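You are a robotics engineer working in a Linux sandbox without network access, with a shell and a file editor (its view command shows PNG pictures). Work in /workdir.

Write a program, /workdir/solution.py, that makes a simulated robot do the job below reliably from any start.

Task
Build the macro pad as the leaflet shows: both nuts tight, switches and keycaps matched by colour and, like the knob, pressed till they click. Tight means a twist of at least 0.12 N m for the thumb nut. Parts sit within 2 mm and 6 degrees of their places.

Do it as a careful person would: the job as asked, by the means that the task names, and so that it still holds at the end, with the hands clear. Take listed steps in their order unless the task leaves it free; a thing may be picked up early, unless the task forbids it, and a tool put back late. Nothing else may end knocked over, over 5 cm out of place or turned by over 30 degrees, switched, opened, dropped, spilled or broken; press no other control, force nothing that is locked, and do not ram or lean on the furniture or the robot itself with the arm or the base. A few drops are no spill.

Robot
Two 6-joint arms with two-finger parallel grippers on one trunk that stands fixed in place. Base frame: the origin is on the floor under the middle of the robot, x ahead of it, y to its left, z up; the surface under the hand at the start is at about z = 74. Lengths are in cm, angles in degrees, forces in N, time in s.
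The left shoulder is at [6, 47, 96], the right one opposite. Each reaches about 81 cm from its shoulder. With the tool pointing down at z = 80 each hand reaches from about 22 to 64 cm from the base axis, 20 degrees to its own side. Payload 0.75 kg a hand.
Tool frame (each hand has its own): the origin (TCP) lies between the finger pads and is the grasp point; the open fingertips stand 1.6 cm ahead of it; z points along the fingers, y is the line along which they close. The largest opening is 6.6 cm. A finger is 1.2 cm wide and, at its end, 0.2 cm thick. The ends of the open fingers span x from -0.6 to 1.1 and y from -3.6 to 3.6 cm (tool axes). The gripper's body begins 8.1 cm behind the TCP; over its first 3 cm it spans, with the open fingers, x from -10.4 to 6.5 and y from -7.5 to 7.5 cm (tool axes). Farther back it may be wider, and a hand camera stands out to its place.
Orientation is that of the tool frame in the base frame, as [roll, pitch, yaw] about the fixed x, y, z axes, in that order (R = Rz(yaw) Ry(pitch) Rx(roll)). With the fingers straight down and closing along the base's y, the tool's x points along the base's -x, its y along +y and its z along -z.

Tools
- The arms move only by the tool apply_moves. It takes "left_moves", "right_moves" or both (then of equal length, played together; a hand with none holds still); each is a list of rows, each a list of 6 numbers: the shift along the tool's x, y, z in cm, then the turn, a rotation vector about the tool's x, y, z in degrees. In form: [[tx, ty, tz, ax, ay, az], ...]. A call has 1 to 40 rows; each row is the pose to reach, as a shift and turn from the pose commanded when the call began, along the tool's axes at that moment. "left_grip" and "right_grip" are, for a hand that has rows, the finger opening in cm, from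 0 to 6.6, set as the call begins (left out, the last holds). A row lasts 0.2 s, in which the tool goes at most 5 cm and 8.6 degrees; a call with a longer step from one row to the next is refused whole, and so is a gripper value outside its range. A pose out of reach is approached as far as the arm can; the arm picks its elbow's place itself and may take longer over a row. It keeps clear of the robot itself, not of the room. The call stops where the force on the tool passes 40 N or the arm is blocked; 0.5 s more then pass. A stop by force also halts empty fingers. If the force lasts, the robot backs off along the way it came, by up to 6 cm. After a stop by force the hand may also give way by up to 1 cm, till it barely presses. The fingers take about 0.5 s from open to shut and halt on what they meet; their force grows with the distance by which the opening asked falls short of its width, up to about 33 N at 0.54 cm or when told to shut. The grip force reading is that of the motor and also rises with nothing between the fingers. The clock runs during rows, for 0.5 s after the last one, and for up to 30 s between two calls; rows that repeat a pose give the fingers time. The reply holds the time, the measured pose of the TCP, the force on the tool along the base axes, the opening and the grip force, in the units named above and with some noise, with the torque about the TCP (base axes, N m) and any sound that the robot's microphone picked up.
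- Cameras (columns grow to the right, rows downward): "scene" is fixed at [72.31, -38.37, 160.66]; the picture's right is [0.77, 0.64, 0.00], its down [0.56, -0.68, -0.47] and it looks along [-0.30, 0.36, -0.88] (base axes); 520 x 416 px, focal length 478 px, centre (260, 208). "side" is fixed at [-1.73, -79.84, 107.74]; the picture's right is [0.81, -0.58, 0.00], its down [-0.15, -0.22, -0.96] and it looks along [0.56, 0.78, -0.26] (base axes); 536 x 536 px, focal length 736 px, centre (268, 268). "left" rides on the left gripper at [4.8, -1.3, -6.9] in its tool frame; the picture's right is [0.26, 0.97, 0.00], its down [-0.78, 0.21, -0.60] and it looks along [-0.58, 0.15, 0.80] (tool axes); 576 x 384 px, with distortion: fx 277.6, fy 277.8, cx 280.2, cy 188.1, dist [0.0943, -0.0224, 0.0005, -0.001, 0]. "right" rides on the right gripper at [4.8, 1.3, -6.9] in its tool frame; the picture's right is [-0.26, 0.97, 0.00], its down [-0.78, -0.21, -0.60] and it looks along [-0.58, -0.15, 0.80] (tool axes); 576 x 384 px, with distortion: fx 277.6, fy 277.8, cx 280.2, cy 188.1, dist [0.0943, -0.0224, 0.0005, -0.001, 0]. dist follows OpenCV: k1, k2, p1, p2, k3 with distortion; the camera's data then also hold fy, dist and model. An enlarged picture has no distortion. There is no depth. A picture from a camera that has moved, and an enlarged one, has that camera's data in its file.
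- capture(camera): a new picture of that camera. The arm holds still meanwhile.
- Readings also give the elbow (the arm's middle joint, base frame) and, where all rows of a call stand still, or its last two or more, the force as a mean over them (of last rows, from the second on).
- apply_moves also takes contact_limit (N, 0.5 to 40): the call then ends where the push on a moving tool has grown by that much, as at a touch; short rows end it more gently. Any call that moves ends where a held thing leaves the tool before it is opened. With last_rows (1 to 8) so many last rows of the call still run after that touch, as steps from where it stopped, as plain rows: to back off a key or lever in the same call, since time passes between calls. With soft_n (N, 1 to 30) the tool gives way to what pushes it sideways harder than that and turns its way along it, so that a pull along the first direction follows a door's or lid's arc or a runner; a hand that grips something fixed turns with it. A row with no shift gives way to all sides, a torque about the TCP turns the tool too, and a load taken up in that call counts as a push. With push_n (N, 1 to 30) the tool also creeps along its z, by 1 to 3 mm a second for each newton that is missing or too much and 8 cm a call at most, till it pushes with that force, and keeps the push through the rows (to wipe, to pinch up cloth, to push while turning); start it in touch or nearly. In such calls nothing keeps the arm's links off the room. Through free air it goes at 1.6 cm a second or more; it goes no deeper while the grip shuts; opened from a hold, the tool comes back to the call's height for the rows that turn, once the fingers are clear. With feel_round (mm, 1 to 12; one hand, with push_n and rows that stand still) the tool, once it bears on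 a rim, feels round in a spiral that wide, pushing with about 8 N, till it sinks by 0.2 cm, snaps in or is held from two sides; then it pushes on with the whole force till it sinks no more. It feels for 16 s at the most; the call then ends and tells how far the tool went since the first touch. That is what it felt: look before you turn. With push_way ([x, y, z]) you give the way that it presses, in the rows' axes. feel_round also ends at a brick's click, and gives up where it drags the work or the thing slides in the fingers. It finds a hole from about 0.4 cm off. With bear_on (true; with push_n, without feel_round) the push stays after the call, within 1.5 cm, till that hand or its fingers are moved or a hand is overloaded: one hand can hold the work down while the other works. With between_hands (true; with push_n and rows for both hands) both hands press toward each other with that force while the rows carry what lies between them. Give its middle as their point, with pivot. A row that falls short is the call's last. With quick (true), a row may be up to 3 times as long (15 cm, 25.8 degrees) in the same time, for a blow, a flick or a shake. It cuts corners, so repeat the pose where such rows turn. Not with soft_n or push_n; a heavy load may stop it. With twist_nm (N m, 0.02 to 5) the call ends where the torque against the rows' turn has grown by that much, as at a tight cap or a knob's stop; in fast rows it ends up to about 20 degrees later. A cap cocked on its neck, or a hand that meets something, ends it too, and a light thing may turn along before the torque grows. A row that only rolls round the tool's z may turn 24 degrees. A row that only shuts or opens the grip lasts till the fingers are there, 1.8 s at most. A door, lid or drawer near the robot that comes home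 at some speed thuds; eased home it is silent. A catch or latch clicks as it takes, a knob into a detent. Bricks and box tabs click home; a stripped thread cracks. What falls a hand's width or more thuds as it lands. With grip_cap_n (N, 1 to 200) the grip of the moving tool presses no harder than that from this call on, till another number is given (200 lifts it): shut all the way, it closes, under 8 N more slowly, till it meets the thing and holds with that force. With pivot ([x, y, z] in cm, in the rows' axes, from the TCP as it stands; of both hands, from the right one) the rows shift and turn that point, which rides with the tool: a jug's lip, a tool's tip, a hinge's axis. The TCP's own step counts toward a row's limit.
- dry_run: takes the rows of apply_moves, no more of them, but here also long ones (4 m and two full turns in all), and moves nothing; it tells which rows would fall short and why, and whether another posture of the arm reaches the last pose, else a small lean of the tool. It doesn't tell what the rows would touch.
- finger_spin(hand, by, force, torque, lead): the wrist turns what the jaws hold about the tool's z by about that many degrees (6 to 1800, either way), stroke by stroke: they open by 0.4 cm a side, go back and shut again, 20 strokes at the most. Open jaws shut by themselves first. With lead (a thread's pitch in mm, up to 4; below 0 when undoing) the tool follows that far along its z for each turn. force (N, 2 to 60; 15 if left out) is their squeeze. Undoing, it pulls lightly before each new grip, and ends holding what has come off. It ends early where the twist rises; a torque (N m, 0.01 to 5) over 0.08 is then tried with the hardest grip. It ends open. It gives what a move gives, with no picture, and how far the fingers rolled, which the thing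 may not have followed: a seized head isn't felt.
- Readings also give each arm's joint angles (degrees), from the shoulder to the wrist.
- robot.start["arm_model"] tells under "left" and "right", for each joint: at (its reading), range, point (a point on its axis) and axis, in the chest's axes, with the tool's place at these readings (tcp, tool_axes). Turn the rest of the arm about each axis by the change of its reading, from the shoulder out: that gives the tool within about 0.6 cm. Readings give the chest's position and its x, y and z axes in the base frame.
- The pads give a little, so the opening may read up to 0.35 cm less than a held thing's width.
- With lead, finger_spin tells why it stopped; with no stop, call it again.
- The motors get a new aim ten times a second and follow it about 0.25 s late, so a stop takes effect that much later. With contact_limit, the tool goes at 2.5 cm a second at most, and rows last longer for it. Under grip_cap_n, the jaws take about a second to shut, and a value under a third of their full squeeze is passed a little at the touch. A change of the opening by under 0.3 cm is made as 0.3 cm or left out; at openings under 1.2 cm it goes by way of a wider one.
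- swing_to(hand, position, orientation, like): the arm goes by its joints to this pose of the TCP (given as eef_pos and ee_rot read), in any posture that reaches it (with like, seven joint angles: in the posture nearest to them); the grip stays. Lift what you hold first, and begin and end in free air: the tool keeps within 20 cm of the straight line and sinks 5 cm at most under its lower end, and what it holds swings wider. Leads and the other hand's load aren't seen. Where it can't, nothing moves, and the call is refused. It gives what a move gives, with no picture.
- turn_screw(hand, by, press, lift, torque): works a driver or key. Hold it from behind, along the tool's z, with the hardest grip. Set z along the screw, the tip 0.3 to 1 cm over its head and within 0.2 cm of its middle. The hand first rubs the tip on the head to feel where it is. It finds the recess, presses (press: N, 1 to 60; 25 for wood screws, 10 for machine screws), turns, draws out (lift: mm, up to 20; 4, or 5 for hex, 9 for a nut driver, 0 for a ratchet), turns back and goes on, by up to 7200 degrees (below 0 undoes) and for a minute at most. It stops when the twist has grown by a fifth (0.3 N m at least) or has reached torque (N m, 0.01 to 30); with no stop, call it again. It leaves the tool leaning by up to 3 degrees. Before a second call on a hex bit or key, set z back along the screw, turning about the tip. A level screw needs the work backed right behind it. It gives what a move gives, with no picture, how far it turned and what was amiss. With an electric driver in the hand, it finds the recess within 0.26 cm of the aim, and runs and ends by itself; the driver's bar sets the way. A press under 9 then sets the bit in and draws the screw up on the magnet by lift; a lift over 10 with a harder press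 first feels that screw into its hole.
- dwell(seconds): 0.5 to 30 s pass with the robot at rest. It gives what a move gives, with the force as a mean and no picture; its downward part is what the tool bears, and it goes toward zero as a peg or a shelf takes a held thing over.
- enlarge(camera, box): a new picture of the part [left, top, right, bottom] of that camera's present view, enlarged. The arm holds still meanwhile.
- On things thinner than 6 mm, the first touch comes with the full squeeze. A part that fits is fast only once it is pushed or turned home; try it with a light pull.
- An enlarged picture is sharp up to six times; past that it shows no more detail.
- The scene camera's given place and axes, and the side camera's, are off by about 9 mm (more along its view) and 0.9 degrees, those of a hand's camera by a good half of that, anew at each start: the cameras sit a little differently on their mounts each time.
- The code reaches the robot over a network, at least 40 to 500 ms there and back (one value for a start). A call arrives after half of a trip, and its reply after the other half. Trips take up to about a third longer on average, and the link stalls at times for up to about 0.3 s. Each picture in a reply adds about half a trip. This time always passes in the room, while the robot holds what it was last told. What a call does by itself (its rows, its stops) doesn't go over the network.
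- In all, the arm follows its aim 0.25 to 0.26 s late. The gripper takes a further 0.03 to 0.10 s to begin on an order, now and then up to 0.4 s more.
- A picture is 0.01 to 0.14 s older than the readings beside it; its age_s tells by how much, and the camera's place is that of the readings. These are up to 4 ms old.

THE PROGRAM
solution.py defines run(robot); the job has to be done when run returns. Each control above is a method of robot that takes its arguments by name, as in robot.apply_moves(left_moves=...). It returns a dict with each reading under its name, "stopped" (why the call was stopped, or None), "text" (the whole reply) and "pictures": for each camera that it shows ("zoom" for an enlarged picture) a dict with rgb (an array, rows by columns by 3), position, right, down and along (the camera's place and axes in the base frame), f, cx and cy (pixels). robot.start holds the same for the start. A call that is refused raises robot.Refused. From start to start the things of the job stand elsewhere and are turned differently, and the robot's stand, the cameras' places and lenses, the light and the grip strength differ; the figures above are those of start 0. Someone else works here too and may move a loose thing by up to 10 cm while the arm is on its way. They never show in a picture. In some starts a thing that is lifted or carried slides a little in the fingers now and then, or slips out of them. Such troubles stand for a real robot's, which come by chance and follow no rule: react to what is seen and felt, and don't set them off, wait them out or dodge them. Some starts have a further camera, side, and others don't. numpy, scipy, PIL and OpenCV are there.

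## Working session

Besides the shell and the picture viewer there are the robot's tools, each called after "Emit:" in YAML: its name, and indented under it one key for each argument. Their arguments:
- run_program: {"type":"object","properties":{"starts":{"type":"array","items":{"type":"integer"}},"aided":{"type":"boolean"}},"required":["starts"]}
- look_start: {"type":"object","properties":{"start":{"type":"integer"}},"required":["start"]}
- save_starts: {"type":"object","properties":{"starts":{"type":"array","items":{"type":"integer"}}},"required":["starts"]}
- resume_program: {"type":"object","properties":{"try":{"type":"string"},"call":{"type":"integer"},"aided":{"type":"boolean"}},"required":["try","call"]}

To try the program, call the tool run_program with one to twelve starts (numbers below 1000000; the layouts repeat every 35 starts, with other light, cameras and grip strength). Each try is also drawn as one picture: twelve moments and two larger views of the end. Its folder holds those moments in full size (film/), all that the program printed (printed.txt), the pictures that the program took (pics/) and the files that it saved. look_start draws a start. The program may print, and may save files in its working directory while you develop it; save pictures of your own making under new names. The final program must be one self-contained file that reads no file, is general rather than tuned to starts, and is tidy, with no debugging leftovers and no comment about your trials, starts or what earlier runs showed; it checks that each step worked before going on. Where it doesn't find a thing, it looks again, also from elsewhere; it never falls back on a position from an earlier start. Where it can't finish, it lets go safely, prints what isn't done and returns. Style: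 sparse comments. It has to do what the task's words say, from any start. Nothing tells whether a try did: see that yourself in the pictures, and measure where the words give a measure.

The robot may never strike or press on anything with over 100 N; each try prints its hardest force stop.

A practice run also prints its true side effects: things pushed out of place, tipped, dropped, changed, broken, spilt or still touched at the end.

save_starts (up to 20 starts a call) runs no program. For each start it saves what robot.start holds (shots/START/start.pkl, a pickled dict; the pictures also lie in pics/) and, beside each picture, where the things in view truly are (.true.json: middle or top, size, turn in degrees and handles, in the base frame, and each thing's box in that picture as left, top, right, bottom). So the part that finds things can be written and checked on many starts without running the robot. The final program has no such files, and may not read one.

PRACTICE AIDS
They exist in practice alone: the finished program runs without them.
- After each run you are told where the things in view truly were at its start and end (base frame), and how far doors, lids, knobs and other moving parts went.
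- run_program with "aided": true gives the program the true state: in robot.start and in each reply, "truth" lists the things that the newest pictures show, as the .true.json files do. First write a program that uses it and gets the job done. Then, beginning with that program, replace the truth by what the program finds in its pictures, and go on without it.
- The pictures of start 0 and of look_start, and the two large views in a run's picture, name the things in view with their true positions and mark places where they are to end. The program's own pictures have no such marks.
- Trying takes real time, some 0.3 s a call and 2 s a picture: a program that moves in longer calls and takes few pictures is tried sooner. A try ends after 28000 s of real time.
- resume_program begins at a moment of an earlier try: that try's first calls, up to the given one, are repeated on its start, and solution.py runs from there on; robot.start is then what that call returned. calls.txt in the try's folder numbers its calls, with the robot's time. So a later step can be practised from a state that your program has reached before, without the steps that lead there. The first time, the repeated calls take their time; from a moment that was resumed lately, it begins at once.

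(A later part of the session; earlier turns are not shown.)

```bash
cd /workdir; cat src/h_handle.py
```

```text
# ---------------------------------------------------------------- taking and putting down

# Height of the fingertips over a part's foot, and the opening that the jaws read on it.
HOLDS = {'switch': (0.1, 1.46), 'cap': (0.08, 1.73), 'nut': (0.1, 1.67), 'knob': (0.12, 1.8),
         'board': (0.03, 5.13), 'plate': (-0.45, 5.74)}
SWITCH_FITTING_HOLD = 0.33
# The web between two of the plate's holes and the board's encoder: where the fingertips go, and the width.
HANDLES = {'plate': ([(x, 0, 0.1) for x in (-1.3, 1.3)], 1.7), 'board': ([(*ENCODER, 0.6)], 1.25)}
LEANS = (-30, 47)
SPOTS = planar(np.mgrid[23:50:1.0, -16:45:1.0].reshape(2, -1).T)
REACH = 55.0


def tips(point, yaw=0.0, lean=0.0):
    return downward(point, yaw, lean) @ frame((-PAD_X, 0, -TIP_Z))


def standoff(thing):
    return 7.0 if thing.kind in LARGE else 4.5


def bottom(thing, grasp):
    """The points of a held part and of the fingertips, in the part's frame."""
    return np.r_[thing.shape.points, apply(inv(grasp), finger_points(HOLDS[thing.kind][1]))]


def landing(thing, grasp):
    """A held part's pose on the table at z = 0: as near to upright as the hand can lean."""
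    lean = np.degrees(np.arctan2(grasp[2, 0], -grasp[2, 2]))
    left = wrap(lean - np.clip(wrap(lean - 8) + 8, *LEANS))
    if abs(left) < 1:
        return np.eye(4)
    pose = frame(R=turn(grasp[1, :3] * left)) @ frame(-MIDDLE)
    return lifted(pose, -apply(pose, bottom(thing, grasp))[:, 2].min())


class Way:
    """How to take a thing: the tool's pose in the thing's frame, and where to put it if it cannot be fitted so."""

    def __init__(self, arm, thing, angle, lean=0, skew=0, shift=0, spare=0):
        self.arm, self.angle, self.lean, self.goal, self.doubt = arm, angle, lean, None, 0.22
        self.plain = not (skew or shift or spare or thing.tipped) and arm.hand == 'left' and abs(lean) <= 15 * (thing.kind == 'board')
        self.low, self.width = HOLDS[thing.kind]
        self.low = SWITCH_FITTING_HOLD if self.plain and thing.kind == 'switch' else max(self.low, min(TABLE - thing.place[2], 0))
        self.opening = min(self.width + 1.4 + abs(skew) / 40, 6.6)
        self.cost = abs(skew) / 6 + abs(shift) / 2 + 2 * spare
        square_on, turned = tips(MIDDLE + (shift, 0, 0), 0, lean), flat(0, 0, 0, angle + skew)
        over_ground = (lifted(thing.pose, -thing.heights.min()) if thing.tipped else np.eye(4)) @ turned @ square_on
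        drop = apply(over_ground, finger_points(self.opening))[:, 2].min() - self.low - spare
        square_on = square_on @ frame(UP * min(drop / max(-over_ground[2, 2], 0.3), 0.5 if thing.tipped else 9))
        self.local = turned @ square_on
        self.grasp = inv(square_on) @ flat(0, 0, 0, -angle * (thing.kind in LARGE))
        self.slant = tilt_of(over_ground @ DOWN)


class Handler(Finder):
    def approachable(self, arm, pose, distance=4.5):
        return all(self.usable(arm, p) for p in (pose, self.backed(pose, distance), lifted(pose, 4)))

    def options(self, thing):
        """Angle of the jaws about the part's axis, lean about their line, skew to its sides, shift and extra height."""
        if thing.kind in LARGE:
            return itertools.product((0, 180), (0, 14, -14, 28, -28), (0,), (0, 2, -2, 3.8, -3.8)[:5 if thing.kind == 'board' else 3])
        angles = np.arange(0, 360, 90 if thing.kind not in ROUND else 30 if thing.spread is PROPPED else 15)
        spares = (0, 0.25, 0.5, 0.75) if thing.heights.min() > TABLE + 0.3 else (0,)
        if not thing.tipped:
            return itertools.product(angles, (0, 15, 30, 45), (0,) if thing.kind in ROUND else (0, -12, 12, -24, 24), (0,), spares)
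        if thing.kind in ROUND and tilt_of(thing.pose) < 170:
            angles = np.degrees(np.arctan2(thing.pose[2, 1], thing.pose[2, 0])) + np.array([0, 180])
        slopes = np.abs([(thing.pose @ flat(0, 0, 0, angle))[2, 1] for angle in angles])
        return itertools.product(angles[slopes < slopes.min() + 0.3], range(-180, 180, 6), (0,), (0,), spares)

    def open_ways(self, thing):
        ways = (Way(arm, thing, *option) for arm in self.arms if arm.reach(thing.spot) < 76 for option in self.options(thing))
        return [way for way in ways if way.slant < 55 and self.approachable(way.arm, thing.pose @ way.local, standoff(thing))]

    def rough_ways(self, thing):
        """Ways to pinch a tumbled part from above, however it lies, just to bring it into the clear."""
        lump = Thing('knob', flat(*thing.middle[:2], max(thing.heights.min(), TABLE)))
        ways = self.open_ways(lump)
        for way in ways:
            way.local, way.plain, way.doubt = inv(thing.pose) @ lump.pose @ way.local, False, 0.9
            way.cost += 7 + way.slant / 14 + tilt_of(thing.pose) / 8
        return ways

    def inner_ways(self, thing):
        """Ways to lift a large part whose sides are hemmed in."""
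        (spots, width), ways = HANDLES[thing.kind], []
        for arm, spot, angle, lean in itertools.product(self.arms, spots, (0, 180), (0, 14, -14)):
            way = Way(arm, thing, angle, lean)
            way.local, way.cost = lifted(tips(spot, angle, lean), abs(lean) / 110), 4 - 5 * len(thing.failures)
            way.grasp, way.plain, way.low, way.width, way.opening = inv(way.local), False, 0.1, width, width + 1.1
            ways += [way] * self.approachable(arm, thing.pose @ way.local, standoff(thing))
        return ways

    def gap_ways(self, thing):
        """Ways between the leaflet's boards, if need be with the open jaws set off to one side of the part."""
        arm, ways = min(self.arms, key=lambda arm: arm.reach(thing.spot)), []
        view = self.view_from_above(arm, np.array([self.leaflet + 2, thing.place[1], TABLE]), 34, head_on=True, width=40)
        if view is None:
            return ways
        self.confirm(arm, thing)
        clearance, options = self.gap_clearance(view, thing.place), self.options(thing)
        if not thing.tipped:
            angles = np.arange(-24, 25, 3) - yaw_of(thing.pose)
            skews = wrap(angles, 90) * (thing.kind not in ROUND)
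            options = [(a - skew, lean, skew) for a, skew in zip(angles, skews) if abs(skew) < 25 for lean in (45, 52, 56, 60)]
        for option, aside in itertools.product(options, np.linspace(-1.6, 1.6, 9)):
            way = Way(arm, thing, *option)
            pose = lifted(thing.pose @ way.local @ frame((0, aside, 0)), 0.3)
            way.local, way.opening = inv(thing.pose) @ pose, min(way.opening - 0.3 + 2 * abs(aside), 6.6)
            points = apply(pose, hand_points(way.opening))
            room, stops = clearance(points), (pose, self.backed(pose, 4.5), lifted(pose, 3))
            if room > -0.9 and points[:, 2].min() > TABLE + 0.25 and all(
                    q is not None and q[2] > 30 and q[4] > 13 and self.outside(arm, stop) is not None
                    for stop, q in zip(stops, map(arm.solve, stops))):
                way.cost += 4 * max(1.4 - room, 0) ** 2 + abs(aside) / 2
                ways.append(way)
        return ways

    def ways(self, thing):
        """All ways to take a thing, the best first."""
        ways = self.open_ways(thing)
        if not ways and thing.kind not in LARGE and thing.place[0] > self.leaflet - 2:
            ways = self.gap_ways(thing)
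        if thing.spread is PROPPED:
            ways += self.inner_ways(thing) if thing.kind in LARGE else self.rough_ways(thing)
        for way in ways:
            arm, pose = way.arm, thing.pose @ way.local
            room = min(self.room(self.backed(pose, d), way.opening, thing) for d in (0, 1.5))
            if room < 0.3 and thing.kind not in LARGE:
                way.opening -= 0.6
                room = min(self.room(self.backed(pose, d), way.opening, thing) for d in (0, 1.5)) - 0.15
            failed = sum(who is arm and norm(turn_of(inv(before) @ pose)) < 13 for who, before in thing.failures)
            way.cost += (way.slant / (50 if thing.tipped else 14) + tilt_of(landing(thing, way.grasp)) / 8 + 6 * failed
                         + abs(arm.solve(pose)[5]) / 90 + max(0.8 - room, 0) + 30 * max(0.15 - room, 0))
        return sorted(ways, key=lambda way: way.cost)

    def placings(self, kind, grasp, seat):
        """Poses on the pad at which the builder can set a part that it holds so, the best first."""
        turns = range(0, 360, 360 if kind in LARGE else 30 if kind in ROUND else 90)
        options = []
        for angle in turns:
            home = seat @ flat(0, 0, 0, angle)
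            pose = self.pad.pose @ home @ inv(grasp)
            if self.approachable(self.builder, pose):
                crosswise = abs(pose[:3, 1] @ self.pad.pose[:3, 1])
                options.append((abs(self.builder.solve(pose)[5]) / 180 - 3 * crosswise * (kind != 'nut'), home))
        return [home for _, home in sorted(options, key=lambda option: option[0])]

    def direct(self, thing, way, seat):
        return way.plain and bool(self.placings(thing.kind, way.grasp, seat))

    def free_pose(self, arm, thing, grasp, seat=None, shunned=()):
        """A clear place on the table where this arm can put a thing and the builder can take it."""
        others = [t for t in self.things() + [self.tray, *shunned] if t is not thing]
        others += [Thing('knob', flat(spot.real, spot.imag)) for spot in self.hints]
        lying = landing(thing, grasp)
        tool, wanted = lying @ inv(grasp), 2.5 + np.ptp(thing.half) + 2 * (tilt_of(lying) > 1)
        room = np.min([t.margin(SPOTS) for t in others], 0) - thing.half.min()
        cost = (0.1 * np.abs(SPOTS - thing.spot) + 2 * np.maximum(wanted - room, 0) + 0.3 * np.maximum(28 - SPOTS.real, 0)
                + 0.5 * np.maximum(self.builder.reach(SPOTS) - REACH + 4, 0))
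        good = np.flatnonzero((room > 1.5) & (self.builder.reach(SPOTS) < REACH) & (SPOTS.real < self.leaflet - 9)
                              & (SPOTS.real > STAND_X + 3 + norm(thing.half)) & (arm.reach(SPOTS) < 57 + 20 * norm(tool[:2, 2])))
        trial, heading = copy.copy(thing), yaw_of(tool @ DOWN)
        for k in good[np.argsort(cost[good])][:200]:
            point = (SPOTS[k].real, SPOTS[k].imag, TABLE)
            for angle in (0, -30, 30, -60, 60, -90, 90, -120, 120):
                trial.pose = flat(*point, arm.bearing(point) + angle - heading)
                if any(t.margin(trial.rim()).min() < 1.2 or trial.margin(t.spot) < 2.2 for t in others):
                    continue
                if self.approachable(arm, trial.pose @ tool) and self.room(trial.pose @ tool, 6.6, thing) > 0.4 and (
                        seat is None or any(self.direct(trial, way, seat) and self.approachable(self.builder, trial.pose @ way.local)
                                            for way in (Way(self.builder, trial, angle) for angle in (0, 180)))):
                    return trial.pose
        return None

    def choose(self, thing, seat=None, shunned=()):
        """The best way to fit a part straight away, or else to bring it to a better place."""
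        ways = self.ways(thing)
        for way in ways:
            if seat is not None and way.cost < ways[0].cost + 5 and self.direct(thing, way, seat):
                return way
        tried = set()
        for way in ways:
            if (way.arm, way.lean) not in tried:
                tried.add((way.arm, way.lean))
                way.goal = self.free_pose(way.arm, thing, way.grasp, seat, shunned)
                if way.goal is not None:
                    return way
        raise Trouble(f'no way to take the {thing}')

    def follow_hints(self):
        """Look round the places where a part went missing or may have been covered."""
        views = self.survey([(spot.real + dx, spot.imag) for spot in self.hints for dx in (-5.5, 5.5)])
        self.hints = []
        self.scan(views)
        return views

    def locate(self, kind, colour=None):
        """A loose part of this kind and colour, searched for if none is known."""
        def known():
            return max((t for t in self.loose if (t.kind, t.colour) == (kind, colour)), key=lambda t: t.score, default=None)

        if kind in LARGE and not known():
            self.loose.append(self.find_large(kind, self.survey(SURVEYS[0])))
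        for everywhere in (False, True):
            if not known() and everywhere:
                self.searches += 1
                views = self.survey(SURVEYS[self.searches % 2], (0, 25, -25, 40, -40)[self.searches % 5])
                self.scan(views)
            elif not known():
                views = self.follow_hints()
            if not known():
                self.hunt(kind, colour, views)
        if not known():
            raise Trouble(f'the {kind} is not to be found')
        return known()

    def forget(self, thing):
        self.loose = [t for t in self.loose if t is not thing]
        self.hints.append(thing.spot)

    def confirm_large(self, arm, thing):
        view = View(arm, thing.place, 20)
        found = self.sight(view, thing, 1.5, (-5, 0, 5))
        if found:
            self.world.move(thing, view.camera() @ found.pose)
            self.world.update(view, thing, found)
        elif not self.seek(thing, 10):
            self.loose.remove(thing)
        return found is not None

    def confirm_small(self, arm, thing):
        view, colour = View(arm, thing.middle, 8), thing.colour
        kind, found = identify(view, thing.middle * (1, 1, 0) + TABLE * UP, 1.5)
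        anyhow = self.stray(view, thing.kind, colour, thing.middle, 1.5)
        pose = self.rested(view, thing.kind, anyhow)
        raised, beside = pose[2, 3] > TABLE + 0.5, np.cross(unit(apply(found.pose, MIDDLE)), apply(anyhow.pose, MIDDLE))
        rival = (found.score + (-0.03 if raised or tilt_of(pose) > 30 else 0.04)) * (norm(beside) < 0.9)
        if (raised or tilt_of(pose) > 8) and anyhow.score > max(rival, self.bar - 0.11):
            spin = yaw_of(inv(pose) @ thing.pose)
            thing.spread = PROPPED
            self.world.move(thing, pose @ flat(0, 0, 0, spin if thing.kind in ROUND else 90 * round(spin / 90)))
            return True
        seen, found = self.enter(view, kind, found) if found.score > (0.43 if kind == thing.kind else 0.55) else (None, None)
        if seen is not thing:
            self.forget(thing)
            return False
        self.world.move(thing, view.camera() @ found.pose)
        self.world.update(view, thing, found)
        return thing.colour == colour

    def confirm(self, arm, thing):
        """Look closely at a part below the hand; False if it is not as it was thought to be."""
        before = thing.pose
        there = (self.confirm_large if thing.kind in LARGE else self.confirm_small)(arm, thing)
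        shift = gap(before, thing.pose)
        return there and norm(shift[:3]) < 1.2 and norm(shift[3:]) < 12

    def close_in(self, arm, pose, narrow=False, slack=0.25, overshoot=1.0):
        """Bring the open fingers down to a grasp."""
        over = lifted(pose, 0.65 + slack if narrow else 0.4)
        check(arm.follow(arm.line(arm.tool(), self.backed(over, 1.5)) + arm.line(self.backed(over, 1.5), over, 0.5)))
        for again in range(3):
            if again:
                check(arm.slide(over))
            arm.settle(over, side=0.12 if narrow else 0.25, height=0.35)
            height = arm.sink(pose)
            if height > -overshoot:
                break
        if height > slack:
            raise Trouble('the fingers do not get down beside the part')

    def take(self, thing, way):
        arm = way.arm
        thing.failures.append((arm, thing.pose @ way.local))
        self.travel(arm, self.backed(thing.pose @ way.local, standoff(thing)), way.opening)
        # A grazing look tells the distance worse than the one from above did.
        if (way.slant < 50 or thing.tipped) and not self.confirm(arm, thing):
            thing.failures.pop()
            return False
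        pose = thing.pose @ way.local
        slack = 0.25 - min(way.low, 0.1) + 0.25 * thing.tipped + 0.1 * min(len(thing.failures), 3)
        self.close_in(arm, pose, thing.kind in LARGE or self.overreach(pose) > 0, slack,
                      0.07 if thing.kind == 'switch' and way.goal is None else 1.0)
        arm.stay(0, 3)
        thing.grasp = way.grasp.copy()
        thing.grasp[::2, 3] = apply(inv(arm.tool()), thing.place)[::2]
        if abs(arm.reading('width') - way.width) > way.doubt:
            if arm.reading('width') < 0.6:
                self.forget(thing)
            arm.stay(way.opening, 2)
            arm.slide(self.backed(pose, 3))
            return False
        self.loose.remove(thing)
        self.held, self.holder, thing.failures = thing, arm, []
        check(arm.slide(lifted(arm.tool(), 3)))
        return True

    def gauge(self):
        """Measure how the held part lies in the fingers; False if that cannot be made out."""
        arm, thing = self.holder, self.held
        view = View(arm, apply(arm.tool() @ thing.grasp, MIDDLE), 22 if thing.kind in LARGE else 5)
        pose = inv(arm.mount()) @ thing.grasp
        found = fit(view, thing.shape, pose, (0.2, 0.03, 0.06, 1, 5, 2), 0.25)
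        large = thing.kind in LARGE
        if found.score < 0.6 + 0.2 * large or norm(gap(pose, found.pose)[:3]) > 0.2:
            shifts = itertools.product((0, -0.5, 0.5), (0, -0.5)) if large else [(0, 0)]
            poses = [pose @ step((x, 0, z, 0, angle, 0)) for x, z in shifts for angle in (0, -8, 8, -16, 16)]
            other = search(view, thing.shape, poses, 1.0, (0.5, 0.05, 0.5, 1, 8, 2), 0.05, 3 + 3 * large)[0]
            found = max(found, other, key=lambda f: f.score)
        if found.score < (0.42 if thing.kind == 'knob' else 0.54):
            return False
        thing.grasp = arm.mount() @ found.pose
        return True

    def let_go(self, play=0.8):
        arm, thing = self.holder, self.held
        if not arm.clicked:
            arm.play([arm.joints()])
        arm.stay(arm.reading('width') + play + 0.15, 2)
        if arm.clicked:
            arm.play([arm.joints()])
        self.world.move(thing, arm.tool() @ thing.grasp)
        self.held = None
        check(arm.slide(self.backed(arm.tool(), 3.5), pace=1.0))

    def put_down(self, goal):
        arm, thing = self.holder, self.held
        lying = landing(thing, thing.grasp)
        self.hints.append(planar(goal[:3, 3]))
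        self.travel(arm, lifted(goal @ lying @ inv(thing.grasp), 3))
        self.gauge()
        pose = goal @ lying @ inv(thing.grasp)
        pose = lifted(pose, TABLE - apply(goal @ lying, bottom(thing, thing.grasp))[:, 2].min())
        check(arm.slide(lifted(pose, 0.45), pace=1.0))
        if arm.sink(lifted(pose, -0.15)) > 0.55:
            raise Trouble(f'something lies where the {thing} was to go')
        self.hints.pop()
        self.loose.append(thing)
        if thing.kind not in LARGE:
            thing.rest, thing.spread = goal, RESTING if tilt_of(lying) < 45 else PROPPED
        self.let_go(1.2)

    def carry_off(self, thing, shunned=()):
        way = self.choose(thing, shunned=shunned)
        if self.take(thing, way):
            self.put_down(way.goal)
        else:
            self.follow_hints()

    def fetch(self, kind, colour, seat):
        """Get a part into the builder's hand so that it can be set on its seat."""
        for _ in range(14):
            thing = self.locate(kind, colour)
            way = self.choose(thing, seat)
            if kind in LARGE and way.goal is None:
                # The part will hide most of the case, so look now, in the posture of the fitting.
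                self.travel(way.arm, lifted(self.pad.pose @ seat @ inv(way.grasp), 7), 6.6)
                self.sight_pad(View(way.arm, self.pad.place + RIM * UP, 22))
            if self.take(thing, way):
                if way.goal is None:
                    return thing
                self.put_down(way.goal)
        raise Trouble(f'the {kind} cannot be got hold of')
```

```bash
cd /workdir; cat src/i_tow.py src/j_build.py
```

```text
# ---------------------------------------------------------------- bringing the case within reach

WHEELBASE, STRIDE = 13.2, 1.5
HEADINGS = np.exp(2j * np.pi * np.arange(16) / 16)
LANDMARKS = planar([*SEATS.values(), ENCODER, *STUDS])


def tow_paths(centre, axis, steps=14):
    """The case trails a stud like a trailer: its centre, axis and that stud by start, stud, heading and step."""
    end = np.array([-1, 1])[:, None]
    forward = axis[:, None, None] * end * np.ones(len(HEADINGS))
    hitch, track = centre[:, None, None] + STUDS[1][0] * forward, []
    for _ in range(steps):
        hitch = hitch + STRIDE * HEADINGS
        forward = forward * np.exp(1j * STRIDE / WHEELBASE * (HEADINGS / forward).imag)
        track.append((hitch - STUDS[1][0] * forward, forward * end, hitch))
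    return np.moveaxis(track, 0, -1)


class Tower(Handler):
    def shortfall(self, centre, axis):
        """How far the seats of a case so placed lie outside the builder's working area."""
        spots = np.asarray(centre)[..., None] + np.asarray(axis)[..., None] * LANDMARKS
        return np.max([self.builder.reach(spots) - REACH, 24 - spots.real, spots.real - self.leaflet + 8], (0, -1))

    def tow_plans(self):
        """First legs of the cheapest tows in one or two legs: the stud, its course, and the case's poses."""
        things, half = [self.tray, *self.loose], self.pad.half
        tolls = np.array([1000] + [{'plate': 1000, 'board': 25}.get(t.kind, 6) for t in self.loose])
        rims = [t.rim() if t.kind in (*LARGE, 'tray') else np.array([t.spot]) for t in things]
        start = np.array([self.pad.spot]), np.exp(1j * np.radians([yaw_of(self.pad.pose)]))
        needs = [min(margin(rim, *start, half).min() - 0.3, 1.2 if len(rim) > 1 else 2.3) for rim in rims]

        def leg(centre, axis, swept):
            centre, axis, hitch = tow_paths(centre, axis)
            room = np.stack([margin(rim, centre[..., None], axis[..., None], half).min(-1) for rim in rims], -1)
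            swept = np.logical_or.accumulate(room < needs, 3) | swept[:, None, None, None]
            nose = centre.real + half[0] * np.abs(axis.real) + half[1] * np.abs(axis.imag)
            reach = np.min([np.maximum.accumulate(arm.reach(hitch), -1) for arm in self.arms], 0)
            pushed = np.maximum(-(HEADINGS[:, None] / (hitch - centre)).real * STUDS[1][0] - 0.4, 0)
            strain = 0.35 + 2 * pushed + 100 * (np.diff(nose, prepend=nose[..., :1]) > 0) * (nose > self.leaflet - 1)
            cost = 4 + np.cumsum(strain + 100 * (reach > 69) + 100 * (hitch.real < 23), -1)
            crowded = (np.maximum(2.8 - room, 0) * ~swept) @ [8 * (t.kind in LARGE) for t in things]
            total = cost + swept @ tolls + crowded + 15 * np.maximum(self.shortfall(centre, axis) + 0.5, 0)
            return centre, axis, hitch, swept, cost, total

        centre, axis, hitch, swept, cost, best = (a[0] for a in leg(*start, np.zeros((1, len(things)), bool)))
        onward = (cost + swept @ tolls < best.min()) & (np.arange(cost.shape[-1]) % 2 == 1)
        last = leg(centre[onward], axis[onward], swept[onward])
        second = (last[5] + cost[onward][:, None, None, None]).reshape(onward.sum(), cost.size)
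        direct, slots = best.copy(), np.cumsum(onward).reshape(best.shape) - 1
        best[onward] = np.minimum(best[onward], second.min(1))
        for end, heading, k in zip(*np.unravel_index(np.argsort(best, None)[:60], best.shape)):
            track = list(zip(centre[end, heading, :k + 1], axis[end, heading, :k + 1]))
            if best[end, heading, k] < direct[end, heading, k]:
                slot = slots[end, heading, k]
                *choice, n = np.unravel_index(second[slot].argmin(), best.shape)
                track += zip(last[0][(slot, *choice)][:n + 1], last[1][(slot, *choice)][:n + 1])
            poses = [flat(c.real, c.imag, TABLE, np.degrees(np.angle(a))) for c, a in track]
            in_way = [t for t, hit in zip(things, swept[end, heading, k]) if hit]
            if self.tray not in in_way:
                yield end, HEADINGS[heading] * STRIDE * (k + 1), poses, in_way

    def pinches(self, end, course):
        """An arm and its tool's pose, in the pad's frame, that can pinch this stud and draw it along."""
        nut = self.nuts[end] is not None
        foot = (DECK + 0.1 if self.stage > 1 else RIM + 0.1) + 0.3 * nut
        for lean, angle, arm in itertools.product((0, 15, 30, 42, 50), (0, -20, 20, -40, 40, -65, 65, -90, 90), self.arms):
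            slope = np.radians(lean)
            point = apply(self.pad.pose, (*STUDS[end], foot + 0.2 + 0.5 * np.sin(slope)))
            pose = tips(point, arm.bearing(point) + angle, lean) @ frame((0, 0, 0.2 * np.sin(slope)))
            if self.room(pose, 3.0 if nut else 2.2) > 0.1 and all(
                    self.approachable(arm, frame((s.real, s.imag, 0)) @ pose) for s in course * np.linspace(0, 1, 4)):
                return arm, inv(self.pad.pose) @ pose, 3.0 if nut else 2.2
        return None

    def check_pad(self):
        view = self.view_from_above(self.builder, self.pad.place, 26, self.builder.bearing(self.pad.place), width=26)
        if not (view and self.sight_pad(view, 3.0, range(-16, 17, 8)) or self.seek(self.pad, 10) or self.seek(self.pad, 18)):
            raise Trouble('the case is not to be found')

    def tow(self, arm, local, opening, course, poses):
        self.travel(arm, self.backed(self.pad.pose @ local, 6), opening)
        before = self.pad.spot
        if not self.sight_pad(View(arm, self.pad.place + RIM * UP, 22), 2.0) or abs(self.pad.spot - before) > 1.5:
            return self.check_pad()
        self.close_in(arm, self.pad.pose @ local)
        arm.stay(0, 3)
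        start = arm.tool()
        if arm.reading('width') > 0.2:
            arm.slide(frame((course.real, course.imag, 0)) @ start, pace=0.7, loaded=True)
            arm.play([arm.joints()])
        strides = round(abs(planar(arm.tool()[:3, 3] - start[:3, 3])) / STRIDE)
        arm.stay(opening + 0.6, 2)
        self.world.move(self.pad, [self.pad.pose, *poses][min(strides, len(poses))])
        check(arm.slide(self.backed(arm.tool(), 4)))
        self.check_pad()

    def bring_pad(self):
        """Draw the case into the builder's working area, first clearing what lies in its way."""
        for _ in range(16):
            if self.shortfall(self.pad.spot, np.exp(1j * np.radians(yaw_of(self.pad.pose)))) < 1.2:
                return
            for end, course, poses, in_way in self.tow_plans():
                pinch = self.pinches(end, course)
                if pinch:
                    break
            else:
                raise Trouble('the case cannot be drawn within reach')
            if in_way:
                self.carry_off(in_way[0], [Thing('case', pose) for pose in poses])
            else:
                self.tow(*pinch, course, poses)
        raise Trouble('the case does not come within reach')


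# ---------------------------------------------------------------- building the pad

ORDER = ('yellow', 'orange', 'red', 'pink', 'purple', 'blue', 'green')
# Height of a part's foot when home; above that: where it first meets the pad, counts as entered, and comes to rest.
FITS = {'board': (FLOOR, 0.6, 0.3, 0.0), 'plate': (RIM, 1.5, 0.45, 0.0), 'nut': (DECK, 1.0, 0.7, 0.5),
        'switch': (RIM, 0.5, 0.27, 0.15), 'cap': (RIM + 1.15, 0.35, 0.235, 0.12), 'knob': (FLOOR + 1.2, 1.37, 0.6, 0.12)}
TOPS = {'switch': 1.15, 'cap': 1.15, 'knob': 1.66}
STROKE, TIGHT = (140, -115), 0.175
PROBES = np.r_[0, 0, 0.08 * HEADINGS[[0, 8, 4, 12]], 0.15 * HEADINGS[[2, 10, 6, 14]]]


class Job(Tower):
    def take_aim(self, home, first):
        """Measure the held part and the pad just over the seat; a large part is held aside to clear the view."""
        arm, thing = self.builder, self.held
        large = thing.kind in LARGE
        above = lifted(self.pad.pose @ home @ inv(thing.grasp), FITS[thing.kind][1] + 3)
        asides = [above @ frame((x, y, 0)) for y in (7.5, -8.5) for x in (0, 3, -3)] * large
        for pose in [aside for aside in asides if self.usable(arm, aside)][::2] or [above]:
            self.travel(arm, pose)
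            if not self.gauge():
                raise Trouble(f'the {thing} lies askew in the fingers')
            if self.sight_pad(View(arm, apply(self.pad.pose, home[:3, 3]), 24 if large else 12), play=0.35 * (large and first)):
                return check(arm.slide(above)) if large else None
        raise Trouble('the pad is not where it was')

    def offer(self, seat):
        """Enter the held part into its seat."""
        arm, thing = self.builder, self.held
        _, entry, entered, rest = FITS[thing.kind]
        home = self.placings(thing.kind, thing.grasp, seat)[0]
        for attempt, probe in enumerate(PROBES):
            if attempt % 4 == 0:
                self.take_aim(home, attempt == 0)
            pose, point = frame((probe.real, probe.imag, 0)) @ self.pad.pose @ home @ inv(thing.grasp), thing.grasp[:3, 3]
            check(arm.slide(lifted(pose, entry + 0.35), pace=1.0))
            arm.settle(lifted(pose, entry + 0.3), point, 0.08)
            # The fingertips meet the plate before a switch is fully in.
            hold = apply(inv(thing.grasp), (PAD_X, 0, TIP_Z))[2]
            enough = np.clip(entry + 0.08 - hold, entered, 0.35) if thing.kind == 'switch' else entered
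            if arm.sink(lifted(pose, rest - 0.15), point) + rest - 0.15 < enough:
                return
        raise Trouble(f'the {thing} does not enter its place')

    def hover(self, seat, height):
        """Stand the empty hand over a seat, its fingers closing across the rows of keys."""
        grasp = inv(tips(height * UP))
        pose = self.pad.pose @ self.placings('cap', grasp, seat)[0] @ inv(grasp)
        self.travel(self.builder, lifted(pose, 3.5), 3.0)
        return inv(self.pad.pose) @ pose

    def judge(self, view, base, kind, seat, heights):
        spread = (0.2, 0.2, 0.3, 5, 5, 3) if kind in LARGE else (0.03, 0.03, 0.5, 2, 2, 2)
        found = max((fit(view, SHAPES[kind], base @ lifted(seat, h), spread, 0.15, [(self.pad.shape, base)], spacing=3)
                     for h in heights), key=lambda f: f.score)
        return found.score, gap(base @ seat, found.pose)

    def inspect(self, kind, seat, heights=(0.0,)):
        """How high a part stands over its seat, seen in one picture with the pad; None if it is not there."""
        view = View(self.builder, apply(self.pad.pose, seat[:3, 3] + 0.5 * UP), 22 if kind in LARGE else 11)
        pad = self.sight_pad(view, blockers=[(SHAPES[kind], view.local(self.pad.pose @ lifted(seat, heights[-1] / 2)))])
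        if pad is None:
            raise Trouble('the pad is not where it was')
        score, off = self.judge(view, pad.pose, kind, seat, heights)
        if kind == 'switch':
            score = (score + self.judge(view, pad.pose, 'stem', seat @ step(off), (0,))[0]) / 2
        elif kind == 'cap':
            score = (score + 0.9 - self.judge(view, pad.pose, 'stem', lifted(seat, -TOPS['switch']), (0,))[0]) / 2
        square_in = norm(off[:2]) < 0.16 and off[2] > -0.25 and norm(off[3:5]) < (2.5 if kind in LARGE else 6)
        return off[2] if square_in and score > (0.42 if kind in ROUND else 0.52) else None

    def mount(self, kind, seat):
        self.pad.shape = self.pad.shape.joined(SHAPES[kind], seat, kind != 'plate')
        self.world.move(self.pad, self.pad.pose)
        self.filled += [seat] * (kind not in LARGE)

    def begin(self, again, seat, height):
        """Have the pad within reach; after a trouble, look for it first and stand the hand over the seat."""
        if again:
            self.check_pad()
        self.bring_pad()
        if again:
            self.hover(seat, height)

    def uncover(self, kind):
        """Find a large part anew, and carry it off if it lies on the case."""
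        thing = self.locate(kind)
        if not self.seek(thing, 10):
            self.loose.remove(thing)
        for _ in range(4):
            thing = self.locate(kind)
            if self.pad.margin(thing.rim()).min() < -0.3:
                self.carry_off(thing)

    def lay(self, again, kind):
        arm, seat = self.builder, frame(FITS[kind][0] * UP)
        if again:
            self.uncover(kind)
            self.check_pad()
        self.bring_pad()
        thing = self.fetch(kind, None, seat)
        self.hints.append(thing.spot)
        self.offer(seat)
        self.let_go(0.7)
        self.loose.append(thing)
        for _ in range(2):
            check(arm.slide(lifted(arm.tool(), 4)))
            height = self.inspect(kind, seat)
            if height is not None and height < 0.3:
                self.loose.remove(thing)
                self.stage += 1
                return self.mount(kind, seat)
        raise Trouble(f'the {kind} does not lie flat in its place')

    def stroke(self, seat, height):
        """Grip the nut and turn it clockwise for one stroke; whether it is tight."""
        arm, centre = self.builder, apply(self.pad.pose, seat[:3, 3] + (max(height, 0) + 0.35) * UP)

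        def at(angle, above=0.0):
            return tips(centre + above * UP, arm.bearing(centre) + angle)

        def angle_now():
            return wrap(yaw_of(arm.tool() @ DOWN) - arm.bearing(centre))

        if arm.tool()[2, 3] > at(0, 1.5)[2, 3]:
            self.travel(arm, at(STROKE[0], 2), 2.8)
            check(arm.slide(at(STROKE[0], 0.3), pace=0.6))
        else:
            way_back = STROKE[0] - angle_now()
            check(arm.follow([arm.solve(at(STROKE[0] - way_back * (1 - s), 0.2)) for s in easing(way_back / 18)], quick=True))
        arm.settle(at(STROKE[0], 0.2), side=0.13, height=0.3)
        arm.sink(at(STROKE[0]), near=0.15)
        arm.stay(0, 2)
        if abs(arm.reading('width') - HOLDS['nut'][1]) > 0.22:
            raise Trouble('the nut is not between the fingers')
        guard = {'twist_nm': 0.12} if height < 0.22 else {}
        reply = arm.play([arm.solve(at(a)) for a in np.linspace(*STROKE, 34)[1:]], loaded=True, **guard)
        twists = [0.0, 0.0]
        if arm.reading('width') > 1 and (reply['stopped'] or height < 0.1 and arm.reading('ft_torque')[2] > 0.11):
            for angle in np.arange(angle_now(), -163, -5)[1:9]:
                check(arm.play([arm.solve(at(angle))], hold=2, loaded=True))
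                twists.append(arm.reading('ft_torque')[2])
                if sorted(twists)[-2] > TIGHT + 0.04:
                    break
        arm.stay(2.8, 2)
        return np.mean(sorted(twists)[-2:]) > TIGHT

    def screw(self, again, end):
        arm, seat, heights = self.builder, frame((*STUDS[end], DECK)), (0, 0.25, 0.5, 0.75)
        self.begin(again, seat, 1)
        if not again or self.inspect('nut', seat, heights) is None:
            self.fetch('nut', None, seat)
            self.offer(seat)
            self.let_go(1.0)
        tight = False
        for _ in range(8):
            height = self.inspect('nut', seat, heights)
            if height is None:
                self.hints.append(planar(apply(self.pad.pose, seat[:3, 3])))
                raise Trouble('the nut is not on its stud')
            if tight and height < 0.14:
                self.nuts[end] = True
                return self.mount('nut', seat)
            tight = any(self.stroke(seat, height - 0.057 * k) for k in range(3))
            check(arm.slide(lifted(arm.tool(), 3.5)))
        raise Trouble('the nut does not run down')

    def bear(self, limit):
        """Bear down harder and harder till it clicks."""
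        arm, top = self.builder, self.builder.tool()[2, 3]
        for _ in range(10):
            if arm.clicked or arm.reading('wrist_force')[2] > limit or top - arm.tool()[2, 3] > 0.6 or arm.lean(5)['stopped']:
                break

    def press(self, pose):
        """Press a part home with the fingertips on its top."""
        arm = self.builder
        check(arm.slide(lifted(pose, 0.8), pace=1.0, grip=0.65))
        arm.settle(lifted(pose, 0.7), side=0.08)
        arm.sink(lifted(pose, -0.3))
        self.bear(32)
        arm.play([arm.joints()])
        check(arm.slide(lifted(pose, 1.5), pace=1.0))

    def click(self, again, kind, colour, place):
        arm, seat, heights = self.builder, frame((*place, FITS[kind][0])), (0, 0.2, 0.4)
        self.begin(again, seat, TOPS[kind])
        if not again or self.inspect(kind, seat, heights) is None:
            self.fetch(kind, colour, seat)
            arm.clicked = False
            self.offer(seat)
            if kind != 'switch':
                self.bear(15)
            self.let_go()
        for presses in range(4):
            on_top = self.hover(seat, TOPS[kind])
            height = self.inspect(kind, seat, heights)
            if height is None:
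                self.hints.append(planar(apply(self.pad.pose, seat[:3, 3])))
                raise Trouble(f'the {kind} is not in its place')
            if height < (0.38 if kind == 'cap' else 0.2) and (arm.clicked or presses > 1):
                return self.mount(kind, seat)
            self.press(lifted(self.pad.pose @ on_top, height))
        raise Trouble(f'the {kind} does not click home')

    def recover(self):
        """Empty the hands and raise them."""
        thing, arm = self.held, self.holder
        if thing is not None and arm.reading('width') < 0.6:
            self.held = None
            self.world.move(thing, arm.tool() @ thing.grasp)
            self.loose += [thing] * (thing.kind in LARGE)
            self.hints.append(thing.spot)
        for arm in self.arms:
            if not arm.parked:
                arm.play([arm.joints()])
                if self.held is None and arm.reading('width') < 2.5:
                    arm.stay(2.6, 2)
                arm.slide(lifted(arm.tool(), np.clip(TABLE + 9 - arm.tool()[2, 3], 0.5, 4)), pace=1.0)
        if self.held is not None:
            goal = self.free_pose(self.holder, thing, thing.grasp)
            if goal is None:
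                raise Trouble(f'there is no room to put the {thing} down')
            self.put_down(goal)

    def steps(self):
        yield 'finding the parts', self.find_all
        yield 'the board', self.lay, 'board'
        yield 'the plate', self.lay, 'plate'
        for end in (0, 1):
            yield f'nut {end + 1}', self.screw, end
        for kind in ('switch', 'cap'):
            for colour in ORDER:
                yield f'the {colour} {kind}', self.click, kind, colour, SEATS[colour]
        yield 'the knob', self.click, 'knob', None, ENCODER

    def persist(self, name, action, *arguments):
        self.builder.clicked, self.searches = False, 0
        for attempt in range(8):
            try:
                if attempt:
                    self.recover()
                action(attempt > 0, *arguments)
                return True
            except Exception as trouble:
                print(f'{name}: {str(trouble).splitlines()[0][:90]}')
        return False

    def withdraw(self):
        """Let go of everything and take the hands away."""
        for action in (self.recover, self.release, *(functools.partial(self.park, arm) for arm in self.arms)):
            try:
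                action()
            except Exception as trouble:
                print(f'withdrawing: {trouble}')

    def release(self):
        if self.held is not None:
            arm = self.holder
            arm.sink(lifted(arm.tool(), -3))
            self.let_go()


def run(robot):
    job = Job(robot)
    steps = list(job.steps())
    while steps and job.persist(*steps[0]):
        steps.pop(0)
    job.withdraw()
    print('Not done: ' + ', '.join(step[0] for step in steps) if steps else 'The macro pad is built.')
```

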